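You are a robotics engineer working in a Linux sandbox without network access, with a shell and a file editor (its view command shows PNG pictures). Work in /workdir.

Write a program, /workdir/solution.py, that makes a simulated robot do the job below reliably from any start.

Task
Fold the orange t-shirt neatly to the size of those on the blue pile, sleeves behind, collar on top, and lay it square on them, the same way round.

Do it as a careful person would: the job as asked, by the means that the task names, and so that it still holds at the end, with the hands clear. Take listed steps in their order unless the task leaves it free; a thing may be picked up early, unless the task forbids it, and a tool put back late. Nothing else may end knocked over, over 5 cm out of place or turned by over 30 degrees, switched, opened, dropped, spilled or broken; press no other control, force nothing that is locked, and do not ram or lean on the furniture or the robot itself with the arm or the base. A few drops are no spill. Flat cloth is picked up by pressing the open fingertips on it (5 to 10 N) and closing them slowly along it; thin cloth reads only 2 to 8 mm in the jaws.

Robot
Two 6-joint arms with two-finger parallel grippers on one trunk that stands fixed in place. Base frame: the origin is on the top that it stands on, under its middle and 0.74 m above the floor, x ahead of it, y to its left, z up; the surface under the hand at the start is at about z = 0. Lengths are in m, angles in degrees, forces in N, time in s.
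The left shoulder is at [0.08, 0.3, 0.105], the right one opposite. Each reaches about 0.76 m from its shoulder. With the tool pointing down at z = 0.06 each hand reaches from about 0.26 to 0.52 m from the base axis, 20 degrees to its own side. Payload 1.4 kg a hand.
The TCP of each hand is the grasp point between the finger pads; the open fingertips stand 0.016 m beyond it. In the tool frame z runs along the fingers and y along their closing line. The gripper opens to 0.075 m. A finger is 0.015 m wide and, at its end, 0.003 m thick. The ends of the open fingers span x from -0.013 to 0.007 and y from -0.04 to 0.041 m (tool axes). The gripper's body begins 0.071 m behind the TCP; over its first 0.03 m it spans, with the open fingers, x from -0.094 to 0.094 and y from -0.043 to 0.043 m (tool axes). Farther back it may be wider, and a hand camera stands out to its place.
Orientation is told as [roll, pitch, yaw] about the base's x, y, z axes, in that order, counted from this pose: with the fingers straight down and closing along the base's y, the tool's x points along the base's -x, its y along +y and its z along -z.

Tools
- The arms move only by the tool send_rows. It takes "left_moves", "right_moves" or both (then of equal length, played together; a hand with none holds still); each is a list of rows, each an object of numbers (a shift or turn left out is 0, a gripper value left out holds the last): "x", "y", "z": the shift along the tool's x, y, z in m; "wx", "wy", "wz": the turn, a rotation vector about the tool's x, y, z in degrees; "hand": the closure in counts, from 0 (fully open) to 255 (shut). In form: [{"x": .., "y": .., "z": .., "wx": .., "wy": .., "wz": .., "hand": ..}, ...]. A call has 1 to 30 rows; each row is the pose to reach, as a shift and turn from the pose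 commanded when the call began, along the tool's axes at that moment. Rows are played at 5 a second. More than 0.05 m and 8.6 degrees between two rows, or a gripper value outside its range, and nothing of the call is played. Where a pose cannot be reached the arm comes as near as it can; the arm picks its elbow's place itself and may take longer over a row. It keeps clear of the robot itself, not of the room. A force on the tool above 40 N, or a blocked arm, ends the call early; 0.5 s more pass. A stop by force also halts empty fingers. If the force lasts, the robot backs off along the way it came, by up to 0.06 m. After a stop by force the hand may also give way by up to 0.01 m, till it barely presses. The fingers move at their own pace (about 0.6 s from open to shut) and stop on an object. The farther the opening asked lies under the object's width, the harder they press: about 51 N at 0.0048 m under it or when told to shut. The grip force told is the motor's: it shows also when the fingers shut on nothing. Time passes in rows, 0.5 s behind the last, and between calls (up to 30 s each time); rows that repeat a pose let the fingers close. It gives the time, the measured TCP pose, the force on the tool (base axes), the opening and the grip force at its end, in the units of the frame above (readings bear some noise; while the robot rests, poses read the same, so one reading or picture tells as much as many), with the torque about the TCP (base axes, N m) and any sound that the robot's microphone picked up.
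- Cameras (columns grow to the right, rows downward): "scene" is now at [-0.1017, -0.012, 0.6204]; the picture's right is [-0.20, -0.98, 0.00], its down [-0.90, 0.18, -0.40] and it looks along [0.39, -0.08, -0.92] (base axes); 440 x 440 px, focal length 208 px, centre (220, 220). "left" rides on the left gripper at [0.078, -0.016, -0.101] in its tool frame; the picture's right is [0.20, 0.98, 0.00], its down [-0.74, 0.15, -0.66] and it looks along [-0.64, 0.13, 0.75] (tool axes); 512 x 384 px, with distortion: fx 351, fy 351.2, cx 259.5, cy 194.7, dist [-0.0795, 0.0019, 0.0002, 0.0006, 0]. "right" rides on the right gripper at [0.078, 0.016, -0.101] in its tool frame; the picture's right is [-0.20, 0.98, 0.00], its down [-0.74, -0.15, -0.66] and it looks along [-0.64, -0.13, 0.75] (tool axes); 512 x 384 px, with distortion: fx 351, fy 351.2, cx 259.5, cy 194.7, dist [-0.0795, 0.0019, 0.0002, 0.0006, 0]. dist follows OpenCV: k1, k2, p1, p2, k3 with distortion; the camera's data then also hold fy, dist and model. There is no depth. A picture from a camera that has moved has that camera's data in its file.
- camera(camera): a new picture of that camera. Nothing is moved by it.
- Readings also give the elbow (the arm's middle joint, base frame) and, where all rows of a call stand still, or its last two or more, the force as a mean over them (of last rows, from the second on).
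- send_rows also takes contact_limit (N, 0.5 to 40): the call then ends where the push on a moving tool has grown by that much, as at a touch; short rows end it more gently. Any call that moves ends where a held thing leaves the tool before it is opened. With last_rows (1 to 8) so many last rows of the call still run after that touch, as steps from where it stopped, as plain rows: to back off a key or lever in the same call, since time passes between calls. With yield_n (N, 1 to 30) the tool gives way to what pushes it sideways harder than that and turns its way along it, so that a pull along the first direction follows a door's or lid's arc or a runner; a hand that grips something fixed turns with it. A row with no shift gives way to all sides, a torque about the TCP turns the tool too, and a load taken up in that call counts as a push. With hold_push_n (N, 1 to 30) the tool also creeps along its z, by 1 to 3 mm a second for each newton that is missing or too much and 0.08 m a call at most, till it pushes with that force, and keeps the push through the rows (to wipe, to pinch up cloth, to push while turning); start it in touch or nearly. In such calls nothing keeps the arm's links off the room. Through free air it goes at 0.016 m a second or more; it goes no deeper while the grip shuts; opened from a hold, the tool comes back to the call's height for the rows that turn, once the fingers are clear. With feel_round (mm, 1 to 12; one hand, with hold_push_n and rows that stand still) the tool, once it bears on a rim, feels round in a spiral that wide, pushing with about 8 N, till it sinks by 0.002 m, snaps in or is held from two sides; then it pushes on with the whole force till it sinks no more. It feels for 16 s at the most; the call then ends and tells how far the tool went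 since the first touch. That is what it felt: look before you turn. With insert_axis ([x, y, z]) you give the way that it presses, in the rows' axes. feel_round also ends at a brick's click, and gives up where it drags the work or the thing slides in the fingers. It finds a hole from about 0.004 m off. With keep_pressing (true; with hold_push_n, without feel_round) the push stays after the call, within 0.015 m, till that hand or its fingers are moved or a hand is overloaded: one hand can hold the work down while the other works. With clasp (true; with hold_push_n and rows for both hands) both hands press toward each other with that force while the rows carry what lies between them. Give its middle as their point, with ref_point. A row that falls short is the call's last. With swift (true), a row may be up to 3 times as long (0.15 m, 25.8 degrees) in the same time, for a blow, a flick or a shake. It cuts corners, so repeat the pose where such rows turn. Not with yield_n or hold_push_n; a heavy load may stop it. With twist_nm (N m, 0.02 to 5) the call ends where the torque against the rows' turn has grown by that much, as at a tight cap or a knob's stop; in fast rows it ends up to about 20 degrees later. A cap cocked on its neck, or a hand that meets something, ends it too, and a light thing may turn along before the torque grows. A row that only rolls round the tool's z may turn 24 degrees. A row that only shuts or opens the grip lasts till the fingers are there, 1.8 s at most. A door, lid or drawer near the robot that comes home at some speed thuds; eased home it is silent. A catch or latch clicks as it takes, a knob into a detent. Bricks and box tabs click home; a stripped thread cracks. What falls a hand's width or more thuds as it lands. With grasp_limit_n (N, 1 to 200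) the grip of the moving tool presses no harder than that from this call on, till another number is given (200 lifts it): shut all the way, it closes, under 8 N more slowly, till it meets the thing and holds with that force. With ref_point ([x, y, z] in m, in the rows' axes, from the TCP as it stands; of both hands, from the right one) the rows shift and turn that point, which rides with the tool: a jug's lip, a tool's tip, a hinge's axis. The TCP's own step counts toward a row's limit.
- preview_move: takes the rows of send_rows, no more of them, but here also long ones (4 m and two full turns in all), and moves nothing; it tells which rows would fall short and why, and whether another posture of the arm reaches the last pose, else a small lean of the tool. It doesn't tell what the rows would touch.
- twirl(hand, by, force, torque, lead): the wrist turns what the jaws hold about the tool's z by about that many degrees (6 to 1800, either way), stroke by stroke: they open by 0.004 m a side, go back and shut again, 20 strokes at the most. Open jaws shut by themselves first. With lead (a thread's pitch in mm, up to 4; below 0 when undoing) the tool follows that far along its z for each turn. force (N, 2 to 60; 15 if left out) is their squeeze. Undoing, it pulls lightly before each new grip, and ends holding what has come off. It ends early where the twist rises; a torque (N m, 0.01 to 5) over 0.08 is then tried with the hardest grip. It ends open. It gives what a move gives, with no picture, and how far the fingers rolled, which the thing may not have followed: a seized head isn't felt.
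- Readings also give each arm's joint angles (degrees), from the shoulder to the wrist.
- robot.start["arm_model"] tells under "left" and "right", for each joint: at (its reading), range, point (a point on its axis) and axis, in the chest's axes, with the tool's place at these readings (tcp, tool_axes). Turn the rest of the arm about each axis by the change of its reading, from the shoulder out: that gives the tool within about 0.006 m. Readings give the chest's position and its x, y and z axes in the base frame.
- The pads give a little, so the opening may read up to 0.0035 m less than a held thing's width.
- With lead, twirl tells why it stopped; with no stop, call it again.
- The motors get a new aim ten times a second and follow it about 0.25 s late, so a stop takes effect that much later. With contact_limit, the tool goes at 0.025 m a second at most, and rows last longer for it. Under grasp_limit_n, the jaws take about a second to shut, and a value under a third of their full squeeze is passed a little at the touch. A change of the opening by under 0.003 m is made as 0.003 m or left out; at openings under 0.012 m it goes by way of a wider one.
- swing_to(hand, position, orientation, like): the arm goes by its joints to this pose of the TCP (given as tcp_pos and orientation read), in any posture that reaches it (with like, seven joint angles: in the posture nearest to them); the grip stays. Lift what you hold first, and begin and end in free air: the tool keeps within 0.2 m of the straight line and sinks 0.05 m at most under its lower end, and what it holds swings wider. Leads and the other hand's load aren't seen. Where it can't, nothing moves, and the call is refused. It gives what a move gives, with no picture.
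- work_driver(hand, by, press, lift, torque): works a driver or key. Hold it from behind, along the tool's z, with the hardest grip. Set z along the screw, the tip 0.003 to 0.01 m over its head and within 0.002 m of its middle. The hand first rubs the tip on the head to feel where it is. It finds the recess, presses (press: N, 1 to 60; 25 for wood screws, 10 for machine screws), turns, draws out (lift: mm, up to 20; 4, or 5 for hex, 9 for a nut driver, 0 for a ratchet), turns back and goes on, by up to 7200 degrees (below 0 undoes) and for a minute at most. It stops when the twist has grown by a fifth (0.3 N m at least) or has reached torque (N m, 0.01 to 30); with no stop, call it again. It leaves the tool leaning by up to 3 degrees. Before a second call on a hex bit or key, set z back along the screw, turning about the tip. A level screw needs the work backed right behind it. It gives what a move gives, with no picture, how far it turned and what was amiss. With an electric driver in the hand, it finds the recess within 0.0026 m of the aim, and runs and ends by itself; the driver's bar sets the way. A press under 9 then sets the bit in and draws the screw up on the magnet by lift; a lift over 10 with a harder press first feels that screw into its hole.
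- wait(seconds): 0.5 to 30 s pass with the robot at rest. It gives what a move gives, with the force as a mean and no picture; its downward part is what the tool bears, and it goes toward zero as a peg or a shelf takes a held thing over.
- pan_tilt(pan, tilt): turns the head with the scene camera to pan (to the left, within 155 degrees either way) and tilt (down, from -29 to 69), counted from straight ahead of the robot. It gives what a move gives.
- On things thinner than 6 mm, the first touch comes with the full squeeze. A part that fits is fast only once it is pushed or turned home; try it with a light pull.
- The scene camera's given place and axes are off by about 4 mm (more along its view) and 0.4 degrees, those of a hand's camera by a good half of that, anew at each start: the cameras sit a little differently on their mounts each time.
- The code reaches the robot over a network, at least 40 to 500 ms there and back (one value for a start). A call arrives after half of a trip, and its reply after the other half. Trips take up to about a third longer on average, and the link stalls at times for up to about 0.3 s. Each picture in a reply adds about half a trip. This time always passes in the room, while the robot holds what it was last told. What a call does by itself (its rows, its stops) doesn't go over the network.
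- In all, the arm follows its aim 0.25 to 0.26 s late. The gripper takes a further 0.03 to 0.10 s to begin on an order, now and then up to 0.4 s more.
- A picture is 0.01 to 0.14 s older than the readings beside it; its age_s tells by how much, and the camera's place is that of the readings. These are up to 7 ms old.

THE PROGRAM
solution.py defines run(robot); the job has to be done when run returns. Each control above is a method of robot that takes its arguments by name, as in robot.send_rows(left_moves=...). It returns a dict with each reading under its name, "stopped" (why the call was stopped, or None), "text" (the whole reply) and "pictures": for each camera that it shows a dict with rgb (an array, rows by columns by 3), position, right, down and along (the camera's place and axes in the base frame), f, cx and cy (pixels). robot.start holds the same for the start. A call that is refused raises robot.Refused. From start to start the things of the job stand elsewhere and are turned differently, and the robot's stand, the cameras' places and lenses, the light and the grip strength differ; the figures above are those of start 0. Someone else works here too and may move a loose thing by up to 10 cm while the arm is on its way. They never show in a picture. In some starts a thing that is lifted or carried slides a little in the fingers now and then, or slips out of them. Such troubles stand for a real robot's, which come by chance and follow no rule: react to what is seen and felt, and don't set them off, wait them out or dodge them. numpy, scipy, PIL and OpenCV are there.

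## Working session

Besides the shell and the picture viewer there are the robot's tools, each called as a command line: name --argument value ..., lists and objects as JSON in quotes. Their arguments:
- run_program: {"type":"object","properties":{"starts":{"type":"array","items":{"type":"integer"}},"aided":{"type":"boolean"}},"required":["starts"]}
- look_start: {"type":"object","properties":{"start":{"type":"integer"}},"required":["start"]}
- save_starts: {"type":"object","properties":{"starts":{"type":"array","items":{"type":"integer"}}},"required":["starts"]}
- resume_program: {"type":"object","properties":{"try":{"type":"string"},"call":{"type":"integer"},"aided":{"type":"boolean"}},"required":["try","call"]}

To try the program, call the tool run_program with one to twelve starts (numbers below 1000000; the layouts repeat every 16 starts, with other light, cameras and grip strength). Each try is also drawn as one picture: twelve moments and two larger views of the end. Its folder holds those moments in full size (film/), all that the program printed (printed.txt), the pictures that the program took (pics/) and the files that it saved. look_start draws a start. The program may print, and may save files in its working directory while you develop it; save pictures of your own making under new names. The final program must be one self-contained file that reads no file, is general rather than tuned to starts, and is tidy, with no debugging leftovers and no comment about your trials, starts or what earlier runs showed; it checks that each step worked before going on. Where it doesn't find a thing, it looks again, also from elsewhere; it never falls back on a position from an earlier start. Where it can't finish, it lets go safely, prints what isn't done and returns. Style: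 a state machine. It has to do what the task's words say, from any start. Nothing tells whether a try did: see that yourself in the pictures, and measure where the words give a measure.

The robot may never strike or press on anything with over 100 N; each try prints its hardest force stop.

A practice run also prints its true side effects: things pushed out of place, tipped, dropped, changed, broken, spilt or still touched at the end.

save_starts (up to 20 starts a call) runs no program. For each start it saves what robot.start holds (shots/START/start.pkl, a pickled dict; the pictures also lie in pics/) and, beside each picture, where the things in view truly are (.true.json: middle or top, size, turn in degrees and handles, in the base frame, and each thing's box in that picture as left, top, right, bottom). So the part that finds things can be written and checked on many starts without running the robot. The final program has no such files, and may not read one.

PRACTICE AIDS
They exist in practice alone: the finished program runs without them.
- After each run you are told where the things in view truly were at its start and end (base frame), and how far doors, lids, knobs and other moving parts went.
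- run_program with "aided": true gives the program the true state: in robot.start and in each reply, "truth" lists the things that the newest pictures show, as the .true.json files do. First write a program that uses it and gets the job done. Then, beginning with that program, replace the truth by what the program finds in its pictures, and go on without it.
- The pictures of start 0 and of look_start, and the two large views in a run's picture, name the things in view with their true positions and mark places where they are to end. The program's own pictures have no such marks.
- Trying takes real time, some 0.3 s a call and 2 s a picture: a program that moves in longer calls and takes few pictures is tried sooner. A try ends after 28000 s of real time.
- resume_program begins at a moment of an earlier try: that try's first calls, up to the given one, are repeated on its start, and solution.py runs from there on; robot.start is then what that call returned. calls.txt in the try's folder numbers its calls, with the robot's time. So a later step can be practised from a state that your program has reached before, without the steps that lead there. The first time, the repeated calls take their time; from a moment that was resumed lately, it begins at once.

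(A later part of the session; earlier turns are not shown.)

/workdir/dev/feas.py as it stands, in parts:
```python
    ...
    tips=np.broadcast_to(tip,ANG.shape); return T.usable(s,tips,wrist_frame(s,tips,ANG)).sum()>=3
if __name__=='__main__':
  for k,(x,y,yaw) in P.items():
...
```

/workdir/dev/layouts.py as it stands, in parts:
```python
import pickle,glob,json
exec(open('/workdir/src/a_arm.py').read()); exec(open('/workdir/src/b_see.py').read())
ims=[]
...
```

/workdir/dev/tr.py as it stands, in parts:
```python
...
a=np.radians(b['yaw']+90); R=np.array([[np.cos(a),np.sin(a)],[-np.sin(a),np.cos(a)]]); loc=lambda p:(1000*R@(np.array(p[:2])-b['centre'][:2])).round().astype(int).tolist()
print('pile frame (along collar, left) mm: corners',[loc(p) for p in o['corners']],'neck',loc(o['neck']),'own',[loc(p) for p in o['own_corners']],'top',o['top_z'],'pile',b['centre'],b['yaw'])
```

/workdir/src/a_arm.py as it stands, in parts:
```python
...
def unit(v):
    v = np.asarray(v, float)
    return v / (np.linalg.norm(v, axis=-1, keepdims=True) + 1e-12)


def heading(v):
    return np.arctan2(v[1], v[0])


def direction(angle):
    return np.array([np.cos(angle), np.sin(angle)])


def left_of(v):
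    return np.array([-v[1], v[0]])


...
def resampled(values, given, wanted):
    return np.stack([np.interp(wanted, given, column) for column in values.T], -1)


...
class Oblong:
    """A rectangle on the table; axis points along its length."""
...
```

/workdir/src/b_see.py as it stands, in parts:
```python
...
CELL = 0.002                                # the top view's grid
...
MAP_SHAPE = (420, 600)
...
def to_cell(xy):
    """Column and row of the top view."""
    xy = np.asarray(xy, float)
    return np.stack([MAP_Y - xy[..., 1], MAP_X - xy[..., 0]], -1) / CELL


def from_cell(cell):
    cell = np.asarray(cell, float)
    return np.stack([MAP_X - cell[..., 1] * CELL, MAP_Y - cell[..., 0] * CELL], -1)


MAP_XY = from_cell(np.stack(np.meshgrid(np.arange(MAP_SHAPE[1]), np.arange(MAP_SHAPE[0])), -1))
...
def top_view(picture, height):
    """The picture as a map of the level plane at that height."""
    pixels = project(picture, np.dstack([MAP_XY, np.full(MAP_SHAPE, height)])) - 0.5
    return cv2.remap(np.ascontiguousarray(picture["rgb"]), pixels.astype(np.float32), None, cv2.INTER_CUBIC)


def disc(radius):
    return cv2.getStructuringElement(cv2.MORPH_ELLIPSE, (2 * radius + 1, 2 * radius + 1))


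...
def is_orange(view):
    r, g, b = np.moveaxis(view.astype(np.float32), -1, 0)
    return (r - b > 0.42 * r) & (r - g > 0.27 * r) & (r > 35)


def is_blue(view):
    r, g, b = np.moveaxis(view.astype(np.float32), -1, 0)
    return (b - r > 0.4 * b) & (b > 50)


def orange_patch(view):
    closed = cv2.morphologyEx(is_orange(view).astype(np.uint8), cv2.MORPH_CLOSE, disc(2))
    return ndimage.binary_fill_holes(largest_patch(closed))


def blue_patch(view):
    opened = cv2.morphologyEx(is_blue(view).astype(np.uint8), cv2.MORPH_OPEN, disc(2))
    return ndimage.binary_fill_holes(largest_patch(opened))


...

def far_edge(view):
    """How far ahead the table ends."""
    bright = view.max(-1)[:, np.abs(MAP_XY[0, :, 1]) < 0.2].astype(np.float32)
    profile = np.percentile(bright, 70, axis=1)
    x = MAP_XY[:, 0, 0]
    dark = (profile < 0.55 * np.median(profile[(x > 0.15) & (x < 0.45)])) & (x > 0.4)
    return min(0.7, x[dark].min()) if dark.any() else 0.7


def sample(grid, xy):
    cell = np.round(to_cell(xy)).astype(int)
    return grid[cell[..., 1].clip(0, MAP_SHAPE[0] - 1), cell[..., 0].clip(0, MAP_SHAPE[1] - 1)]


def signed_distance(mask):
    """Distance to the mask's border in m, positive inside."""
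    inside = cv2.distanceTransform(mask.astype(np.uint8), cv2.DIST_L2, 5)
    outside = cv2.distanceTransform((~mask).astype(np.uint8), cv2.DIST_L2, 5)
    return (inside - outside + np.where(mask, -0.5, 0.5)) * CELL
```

View /tmp/a.png

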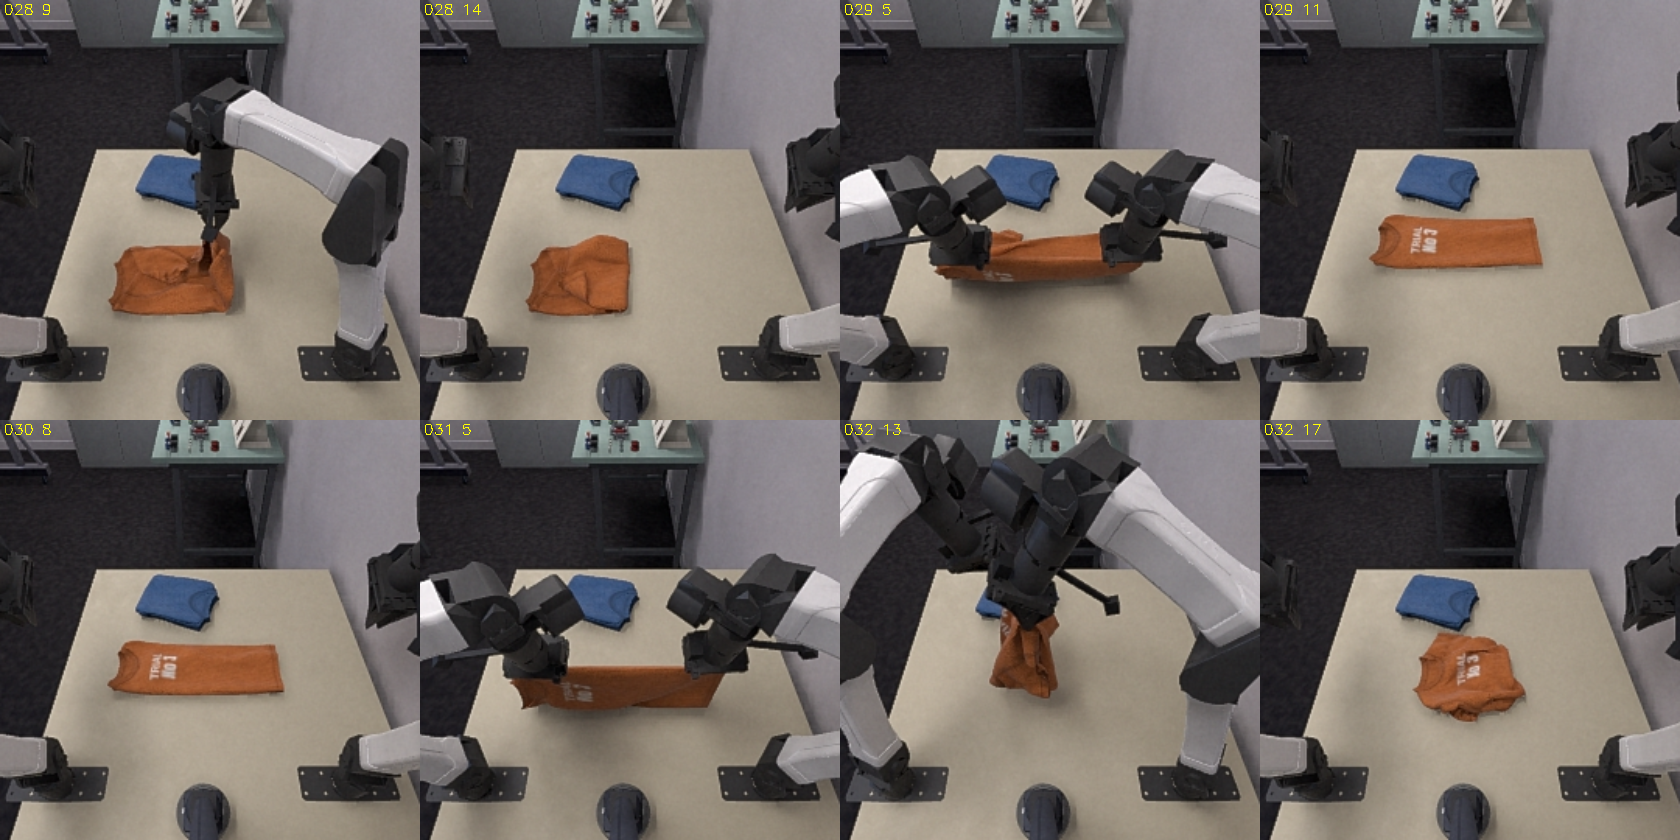

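```bash
cd /workdir && python3 - <<'E'
import re
s=open('src/b_see.py').read()
a=s.index('def far_edge'); b=s.index('def sample')
s=s[:a]+s[b:]
open('src/b_see.py','w').write(s)
E
cat > src/c_things.py <<'E'


# ---------------------------------------------------------------- the things on the table

# Half the outline of a t-shirt lying flat: u to the wearer's left, v from the neck's tips toward the hem.
HALF_SHIRT = np.array([[0.0, 0.012], [0.035, 0.009], [0.055, 0.0], [0.075, 0.015], [0.135, 0.041], [0.19, 0.07],
                       [0.25, 0.108], [0.196, 0.18], [0.16, 0.168], [0.16, 0.425]])
SHIRT_OUTLINE = np.vstack([HALF_SHIRT, HALF_SHIRT[:0:-1] * [-1, 1]])
SHIRT_LENGTH, SHIRT_MIDDLE = 0.425, np.array([0.0, 0.2])
CLOTH_TOP = 0.006


def points_along(polygon, gap):
    ring = np.vstack([polygon, polygon[:1]])
    way = np.r_[0, np.cumsum(np.linalg.norm(np.diff(ring, axis=0), axis=1))]
    return resampled(ring, way, np.arange(0, way[-1], gap))


def filled(polygon):
    return cv2.fillPoly(np.zeros(MAP_SHAPE, np.uint8), [np.round(8 * to_cell(polygon)).astype(np.int32)], 1, shift=3) > 0


def outline_of(patch):
    contours = cv2.findContours(patch.astype(np.uint8), cv2.RETR_EXTERNAL, cv2.CHAIN_APPROX_NONE)[0]
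    return from_cell(max(contours, key=len)[:, 0])


SHIRT_RIM = points_along(SHIRT_OUTLINE, 0.008)


def table_edges(picture):
    """How far the robot's own top goes ahead, to the left and to the right."""
    view = cv2.blur(top_view(picture, 0.0), (3, 3))
    bare = ~cv2.dilate((is_orange(view) | is_blue(view)).astype(np.uint8), disc(5)).astype(bool)
    x, y = MAP_XY[:, 0, 0], MAP_XY[0, :, 1]
    middle = np.abs(y) < 0.25
    colour = np.log(view + 1.0)
    colour -= np.median(colour[bare & middle & ((x > 0.12) & (x < 0.4))[:, None]], axis=0)
    alike = (np.abs(colour[..., 0] - colour[..., 2]) < 0.075) & (colour[..., 1] > -0.6)
    ahead = (alike | ~bare)[:, middle].mean(1) > 0.3
    far = x[~ahead & (x > 0.3)].min(initial=0.7)
    aside = (alike & bare)[(x > -0.03) & (x < far)].mean(0) > 0.15
    return far, *(np.abs(y[~aside & (sign * y > 0.25)]).min(initial=0.5) for sign in (1, -1))


def enclosing_oblong(points, toward):
    """The tightest rectangle round most of the points, its axis the nearest to toward."""
    axes = direction(heading(toward) + np.radians(np.arange(-45, 45, 0.5))).T
    spans = [np.percentile(points @ way.T, [1.5, 98.5], axis=0) for way in (axes, axes[:, ::-1] * [-1, 1])]
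    best = ndimage.gaussian_filter1d(np.ptp(spans[0], axis=0) * np.ptp(spans[1], axis=0), 3, mode="wrap").argmin()
    (along, across), axis = (span[:, best] for span in spans), axes[best]
    return Oblong(along.mean() * axis + across.mean() * left_of(axis), axis, np.ptp(along) / 0.97, np.ptp(across) / 0.97)


def find_pile(picture, top):
    """The blue pile, its axis pointing to the collar; None where it isn't seen."""
    view = top_view(picture, top)
    footprint = blue_patch(view) & blue_patch(top_view(picture, top / 3))
    if footprint.sum() * CELL ** 2 < 0.02:
        return None
    pile = enclosing_oblong(MAP_XY[footprint][::3], [1, 0])
    if pile.width > pile.length:
        pile = Oblong(pile.centre, left_of(pile.axis), pile.width, pile.length)
    shade = np.log(view[..., 2] + 1.0)
    seams = np.maximum(cv2.GaussianBlur(shade, (0, 0), 4) - cv2.GaussianBlur(shade, (0, 0), 1), 0) ** 2
    along, across = np.moveaxis((MAP_XY - pile.centre) @ np.c_[pile.axis, left_of(pile.axis)], -1, 0)
    marks = [seams[(np.abs(sign * along - 0.27 * pile.length) < 0.025) & (np.abs(across) < 0.055)].mean() for sign in (1, -1)]
    pile.axis, pile.marks = pile.axis * np.sign(marks[0] - marks[1]), marks
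    return pile


def corners_of(patch):
    """The patch's protruding corners: where each is, the way into the cloth, and how sharp it is (0 to 1)."""
    outline, weights = outline_of(patch), disc(18) / disc(18).sum()
    cover = cv2.filter2D(patch.astype(np.float32), -1, weights)
    centres = cv2.filter2D(MAP_XY * patch[..., None], -1, weights)
    share = ndimage.gaussian_filter1d(sample(cover, outline), 2, mode="wrap")
    tips = (share == ndimage.minimum_filter1d(share, 41, mode="wrap")) & (share < 0.47)
    return [(tip, unit(sample(centres, tip) / sample(cover, tip) - tip), np.clip((0.47 - part) / 0.2, 0, 1))
            for tip, part in zip(outline[tips], share[tips])]


class Shirt:
    """The flat shirt's outline laid over the cloth in a top view, so that as much of their borders agree as can."""

    def __init__(self, view):
        self.patch = orange_patch(view)
        self.depth = signed_distance(self.patch)
        fits = [self._refined(*guess) for guess in self._guesses()]
        self.score, self.neck, self.down = max(fits, key=lambda fit: fit[0])
        self.across = left_of(self.down)
        u, v = np.moveaxis(self.own(MAP_XY), -1, 0)
        printed = self.patch & ~is_orange(view) & (self.depth > 0.012) & (np.abs(u) < 0.07) & (np.abs(v - 0.135) < 0.055)
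        self.face_up = printed.sum() * CELL ** 2 > 0.0003
        if not self.face_up:
            self.across = -self.across
        self.astray = (self.patch & (signed_distance(filled(self.point(SHIRT_OUTLINE))) < -0.015)).sum() * CELL ** 2

    def point(self, uv):
        return self.neck + np.asarray(uv) @ [self.across, self.down]

    def own(self, xy):
        return (xy - self.neck) @ np.c_[self.across, self.down]

    def shows(self, uv, radius):
        """The share of the outline round this point that is seen as the cloth's border."""
        near = SHIRT_RIM[np.linalg.norm(SHIRT_RIM - uv, axis=1) < radius]
        return (np.abs(sample(self.depth, self.point(near))) < 0.011).mean()

    def _guesses(self):
        coarse, half = 3 * CELL, 52
        cloth = cv2.resize(self.patch.astype(np.float32), None, fx=1 / 3, fy=1 / 3, interpolation=cv2.INTER_AREA)
        cloth = np.pad(cloth, half)
        offsets = -coarse * np.stack(np.meshgrid(*[np.arange(-half, half + 1)] * 2, indexing="ij"), -1)
        found = []
        for down in direction(np.radians(np.arange(0, 360, 4))).T:
            weights = shirt_weights(offsets @ np.c_[left_of(down), down] + SHIRT_MIDDLE)
            _, score, _, cell = cv2.minMaxLoc(cv2.matchTemplate(cloth, weights.astype(np.float32), cv2.TM_CCORR))
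            found.append((score, from_cell(3 * np.array(cell) + 1) - SHIRT_MIDDLE[1] * down, heading(down)))
        scores = np.array([guess[0] for guess in found])
        peaks = np.flatnonzero(scores == ndimage.maximum_filter1d(scores, 7, mode="wrap"))
        return [found[k][1:] for k in peaks[np.argsort(-scores[peaks])[:3]]]

    def _refined(self, neck, angle):
        cloth = MAP_XY[::2, ::2][self.patch[::2, ::2]]

        def misfit(change):
            down = direction(angle + 5 * change[2])
            return -shirt_weights((cloth - neck - change[:2]) @ np.c_[left_of(down), down]).sum() * (2 * CELL) ** 2

        best = optimize.minimize(misfit, np.zeros(3), method="Nelder-Mead", options={
            "initial_simplex": 0.005 * np.vstack([np.zeros(3), np.eye(3)]), "xatol": 3e-4, "fatol": 1e-3})
        return -best.fun, neck + best.x[:2], direction(angle + 5 * best.x[2])


def weights_by_depth(depth, blur=0.009):
    """Cloth counts just inside the outline and against outside it: summed up, the metres of border that agree."""
    return depth / blur ** 2 * np.exp(-0.5 * (depth / blur) ** 2) - 40 * np.clip(-depth / 0.02 - 0.5, 0, 1)


SHIRT_WEIGHTS = weights_by_depth(signed_distance(filled(SHIRT_OUTLINE + [0.4, -0.2])))


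def shirt_weights(uv):
    cells = to_cell(uv + [0.4, -0.2])
    return ndimage.map_coordinates(SHIRT_WEIGHTS, [cells[..., 1], cells[..., 0]], order=1, mode="nearest")
E
cat > dev/ld.py <<'E'
import pickle,glob,json,sys,time
for f in sorted(glob.glob('/workdir/src/*.py')): exec(compile(open(f).read(),f,'exec'))
def shot(k):
    s=pickle.load(open(f'/workdir/shots/{k}/start.pkl','rb'))
    t=json.load(open(glob.glob(f'/workdir/shots/{k}/**/*scene*.true.json',recursive=True)[0]))
    return s,(t if isinstance(t,list) else t.get('things',t))
def grid(ims,cols,out='/tmp/a.png'):
    ims=list(ims); ims+=[ims[0]*0]*(-len(ims)%cols)
    cv2.imwrite(out,np.vstack([np.hstack(ims[i:i+cols]) for i in range(0,len(ims),cols)]))
def label(im,t,y=12):
    cv2.putText(im,t,(2,y),0,0.42,(0,0,0),3); cv2.putText(im,t,(2,y),0,0.42,(0,255,255),1)
def poly(im,P,c=(255,255,255),closed=True): cv2.polylines(im,[(to_cell(np.array(P)[:,:2])*8).round().astype(np.int32)],closed,c,1,cv2.LINE_AA,3)
E
cat > dev/t_pile.py <<'E'
exec(open('/workdir/dev/ld.py').read())
for k in map(int,sys.argv[1:]):
    s,t=shot(k); pic=s['pictures']['scene']
    b=max([x for x in t if 'blue' in x['name']],key=lambda x:x['centre'][2]); p=find_pile(pic,0.042)
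    a=direction(np.radians(b['yaw']+90)); d=p.centre-b['centre'][:2]
    print(k,'edges',np.round(table_edges(pic),3),'err along %.3f across %.3f ang %.1f size %.3f %.3f marks %.1f'%(d@a,d@left_of(a),np.degrees(np.arctan2(left_of(a)@p.axis,a@p.axis)),p.length,p.width,max(p.marks)/min(p.marks)))
E
python3 dev/t_pile.py $(seq 0 15)
```

```text
0 edges [0.7   0.47  0.398] err along -0.003 across 0.001 ang -0.5 size 0.191 0.173 marks 10.4
1 edges [0.572 0.5   0.37 ] err along -0.003 across 0.004 ang -0.5 size 0.192 0.170 marks 14.9
2 edges [0.632 0.456 0.424] err along -0.008 across 0.002 ang -0.0 size 0.193 0.168 marks 16.4
3 edges [0.574 0.5   0.372] err along -0.001 across 0.003 ang 0.0 size 0.193 0.169 marks 11.9
4 edges [0.7   0.458 0.402] err along -0.007 across -0.007 ang 179.0 size 0.188 0.162 marks 1.8
5 edges [0.564 0.41  0.46 ] err along 0.007 across -0.003 ang 0.5 size 0.191 0.169 marks 14.4
6 edges [0.57  0.396 0.47 ] err along -0.003 across 0.002 ang 1.0 size 0.187 0.168 marks 5.9
7 edges [0.574 0.408 0.47 ] err along -0.002 across 0.003 ang -1.0 size 0.197 0.166 marks 8.5
8 edges [0.568 0.5   0.366] err along -0.001 across -0.001 ang -0.5 size 0.201 0.166 marks 8.2
9 edges [0.522 0.46  0.408] err along -0.002 across -0.006 ang 0.0 size 0.193 0.168 marks 7.8
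10 edges [0.504 0.496 0.366] err along 0.010 across 0.002 ang -0.0 size 0.192 0.167 marks 9.5
11 edges [0.7   0.364 0.434] err along -0.001 across 0.005 ang -1.5 size 0.194 0.154 marks 10.9
12 edges [0.7   0.472 0.406] err along -0.010 across 0.005 ang 176.5 size 0.192 0.168 marks 1.5
13 edges [0.458 0.394 0.466] err along 0.005 across 0.002 ang -0.5 size 0.196 0.158 marks 13.2
14 edges [0.7   0.466 0.406] err along -0.010 across 0.001 ang -0.5 size 0.190 0.162 marks 7.6
15 edges [0.534 0.46  0.422] err along -0.011 across 0.003 ang -0.0 size 0.197 0.167 marks 11.8
```

```bash
cd /workdir && cat > dev/v_pile.py <<'E'
exec(open('/workdir/dev/ld.py').read())
ims=[]
for k in map(int,sys.argv[1:]):
    s,t=shot(k); pic=s['pictures']['scene']; v=top_view(pic,0.042)[...,::-1].copy()
    bs=sorted([x for x in t if 'blue' in x['name']],key=lambda x:-x['centre'][2]); b=bs[0]; print(k,b)
    c=to_cell(b['centre'][:2]); K=3
    im=cv2.resize(cv2.getRectSubPix(v,(150,150),tuple(c)),None,fx=K,fy=K,interpolation=cv2.INTER_CUBIC)
    def dr(o,col): cv2.polylines(im,[((to_cell([o.point(a*o.length/2,q*o.width/2) for a,q in ((1,1),(1,-1),(-1,-1),(-1,1))])-c+75)*K).astype(np.int32)],True,col,1)
    dr(Oblong(b['centre'][:2],direction(np.radians(b['yaw']+90)),0.229,0.189),(0,0,255)); dr(find_pile(pic,0.042),(0,255,0))
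    ims.append(im)
grid(ims,4)
E
python3 dev/v_pile.py 0 4 8 9 11 12 13 15
```

```text
0 {'name': 'folded blue t-shirt', 'centre': [0.266, 0.238, 0.031], 'size': [0.189, 0.229, 0.021], 'yaw': -60.0, 'tilt': 0, 'foot_top_z': [0.021, 0.042], 'box': [80, 172, 160, 244]}
4 {'name': 'folded blue t-shirt', 'centre': [0.247, 0.321, 0.031], 'size': [0.189, 0.229, 0.021], 'yaw': -88.0, 'tilt': 0, 'foot_top_z': [0.021, 0.042], 'box': [22, 225, 98, 297]}
8 {'name': 'folded blue t-shirt', 'centre': [0.226, -0.108, 0.031], 'size': [0.189, 0.229, 0.021], 'yaw': 109.0, 'tilt': 0, 'foot_top_z': [0.021, 0.042], 'box': [242, 221, 301, 278]}
9 {'name': 'folded blue t-shirt', 'centre': [0.326, -0.16, 0.031], 'size': [0.189, 0.229, 0.021], 'yaw': 81.0, 'tilt': 0, 'foot_top_z': [0.021, 0.042], 'box': [255, 181, 309, 235]}
11 {'name': 'folded blue t-shirt', 'centre': [0.587, 0.073, 0.031], 'size': [0.189, 0.229, 0.021], 'yaw': 165.0, 'tilt': 0, 'foot_top_z': [0.021, 0.042], 'box': [204, 139, 259, 177]}
12 {'name': 'folded blue t-shirt', 'centre': [0.261, 0.311, 0.031], 'size': [0.189, 0.229, 0.021], 'yaw': -95.0, 'tilt': 0, 'foot_top_z': [0.021, 0.042], 'box': [39, 234, 107, 306]}
13 {'name': 'folded blue t-shirt', 'centre': [0.277, -0.289, 0.031], 'size': [0.189, 0.229, 0.021], 'yaw': 109.0, 'tilt': 0, 'foot_top_z': [0.021, 0.042], 'box': [330, 236, 408, 308]}
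15 {'name': 'folded blue t-shirt', 'centre': [0.286, -0.184, 0.031], 'size': [0.189, 0.229, 0.021], 'yaw': 89.0, 'tilt': 0, 'foot_top_z': [0.021, 0.042], 'box': [291, 232, 362, 309]}
```

View /tmp/a.png

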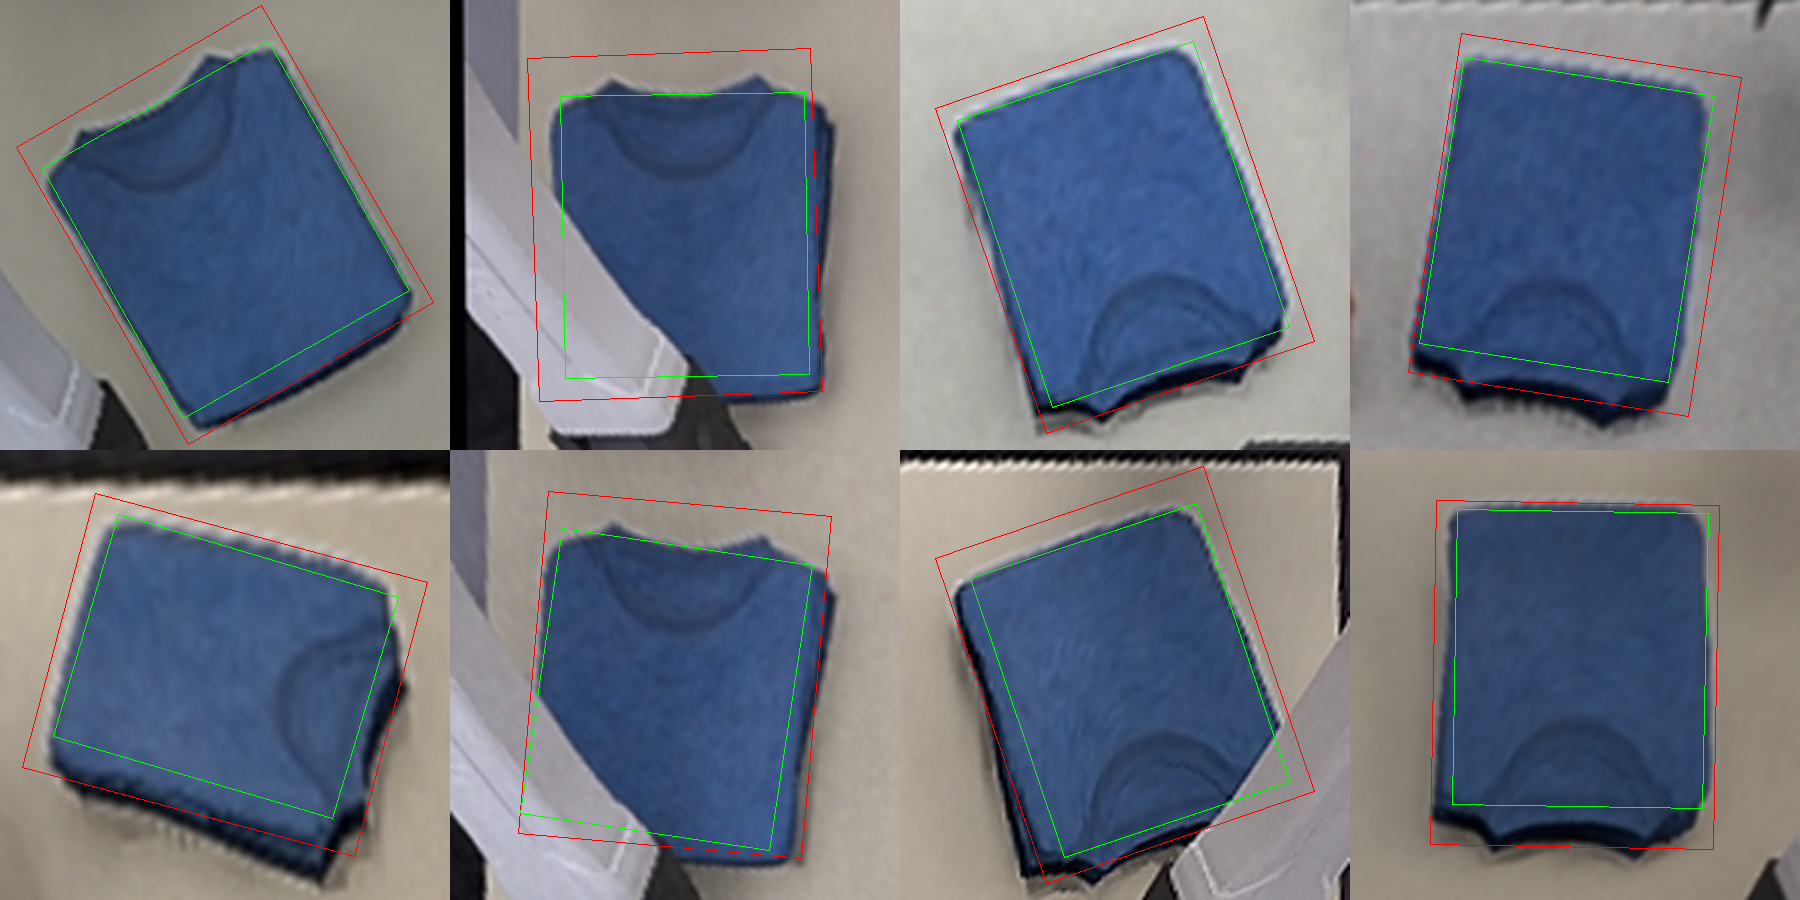

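```bash
cd /workdir && python3 - <<'E'
s=open('src/c_things.py').read()
old=s[s.index("    shade = np.log(view[..., 2] + 1.0)"):s.index("def corners_of")]
new='''    shade = np.log(view[..., 2] + 1.0)
    seams = np.maximum(cv2.GaussianBlur(shade, (0, 0), 3) - cv2.GaussianBlur(shade, (0, 0), 1), 0) ** 2
    along, across = np.moveaxis((MAP_XY - pile.centre) @ np.c_[pile.axis, left_of(pile.axis)], -1, 0)
    inner = (signed_distance(footprint) > 0.016) & (np.abs(across) < 0.055)
    marks = [seams[inner & (np.abs(sign * along - 0.27 * pile.length) < 0.025)].mean() for sign in (1, -1)]
    axis = pile.axis * np.sign(marks[0] - marks[1])
    pile = Oblong(pile.centre + 0.004 * axis, axis, pile.length + 0.028, pile.width + 0.017)    # with neck and rounding
    pile.marks = marks
    return pile


'''
open('src/c_things.py','w').write(s.replace(old,new))
E
python3 dev/t_pile.py $(seq 0 15) | cut -d']' -f2
cat > dev/t_fit.py <<'E'
exec(open('/workdir/dev/ld.py').read())
def draw(f,w=352):
    d=pickle.load(open(f,'rb')); v=top_view(d['pic'],CLOTH_TOP); t0=time.time(); s=Shirt(v); dt=time.time()-t0
    im=v[...,::-1].copy(); poly(im,s.point(SHIRT_OUTLINE))
    for tip,inw,sh in corners_of(s.patch): cv2.circle(im,tuple(to_cell(tip).astype(int)),int(2+6*sh),(0,0,255),1)
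    for t in d['truth'] or []:
        if 'own_corners' in t:
            for q,c in zip(t['own_corners']+[t['neck']],[(0,255,0)]*2+[(255,255,0)]*2+[(255,0,255)]): cv2.circle(im,tuple(to_cell(q[:2]).astype(int)),3,c,-1)
    c=to_cell(MAP_XY[s.patch].mean(0)); im=cv2.getRectSubPix(im,(352,270),tuple(c))
    label(im,f.split('runs/')[1].replace('_start','s').replace('/cam',' ')[:-4]+' sc%.2f as%.0f %s'%(s.score,s.astray*1e4,'UP' if s.face_up else 'dn'))
    label(im,' '.join('%.1f'%s.shows(uv,0.045) for uv in ((.12,.035),(.16,.425),(-.12,.035),(-.16,.425),(0,0))),26)
    return cv2.resize(im,(w,w*270//352),interpolation=cv2.INTER_AREA)
if __name__=='__main__':
    fs=[glob.glob(f'/workdir/runs/{r}*/cam{n:03d}.pkl')[0] for r,n in (('019',14),('024',8),('025',18),('026',16))]
    for st in (0,1,2,4,5,7,8,11,13,14,15): fs+=[f'/workdir/runs/005_start{st}/cam047.pkl']
    for st in (0,1,2,4,14): fs+=[f'/workdir/runs/005_start{st}/cam{n:03d}.pkl' for n in (4,25)]
    t0=time.time(); grid(map(draw,fs),5); print((time.time()-t0)/len(fs))
E
python3 dev/t_fit.py
```

```text
 err along 0.001 across 0.001 ang -0.5 size 0.219 0.190 marks 8.3
 err along 0.001 across 0.004 ang -0.5 size 0.220 0.187 marks 11.5
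 err along -0.004 across 0.002 ang -0.0 size 0.221 0.185 marks 12.5
 err along 0.003 across 0.003 ang 0.0 size 0.221 0.186 marks 9.9
 err along -0.003 across -0.007 ang -1.0 size 0.216 0.179 marks 11.3
 err along 0.011 across -0.003 ang 0.5 size 0.219 0.186 marks 11.3
 err along 0.001 across 0.002 ang 1.0 size 0.215 0.185 marks 6.0
 err along 0.002 across 0.003 ang -1.0 size 0.225 0.183 marks 8.0
 err along 0.003 across -0.001 ang -0.5 size 0.229 0.183 marks 6.8
 err along 0.002 across -0.006 ang 0.0 size 0.221 0.185 marks 6.2
 err along 0.014 across 0.002 ang -0.0 size 0.220 0.184 marks 8.3
 err along 0.003 across 0.005 ang -1.5 size 0.222 0.171 marks 8.0
 err along -0.006 across 0.005 ang -3.5 size 0.220 0.185 marks 7.9
 err along 0.009 across 0.002 ang -0.5 size 0.224 0.175 marks 10.4
 err along -0.006 across 0.001 ang -0.5 size 0.218 0.179 marks 5.4
 err along -0.007 across 0.003 ang -0.0 size 0.225 0.184 marks 10.2
0.48121397018432616
```

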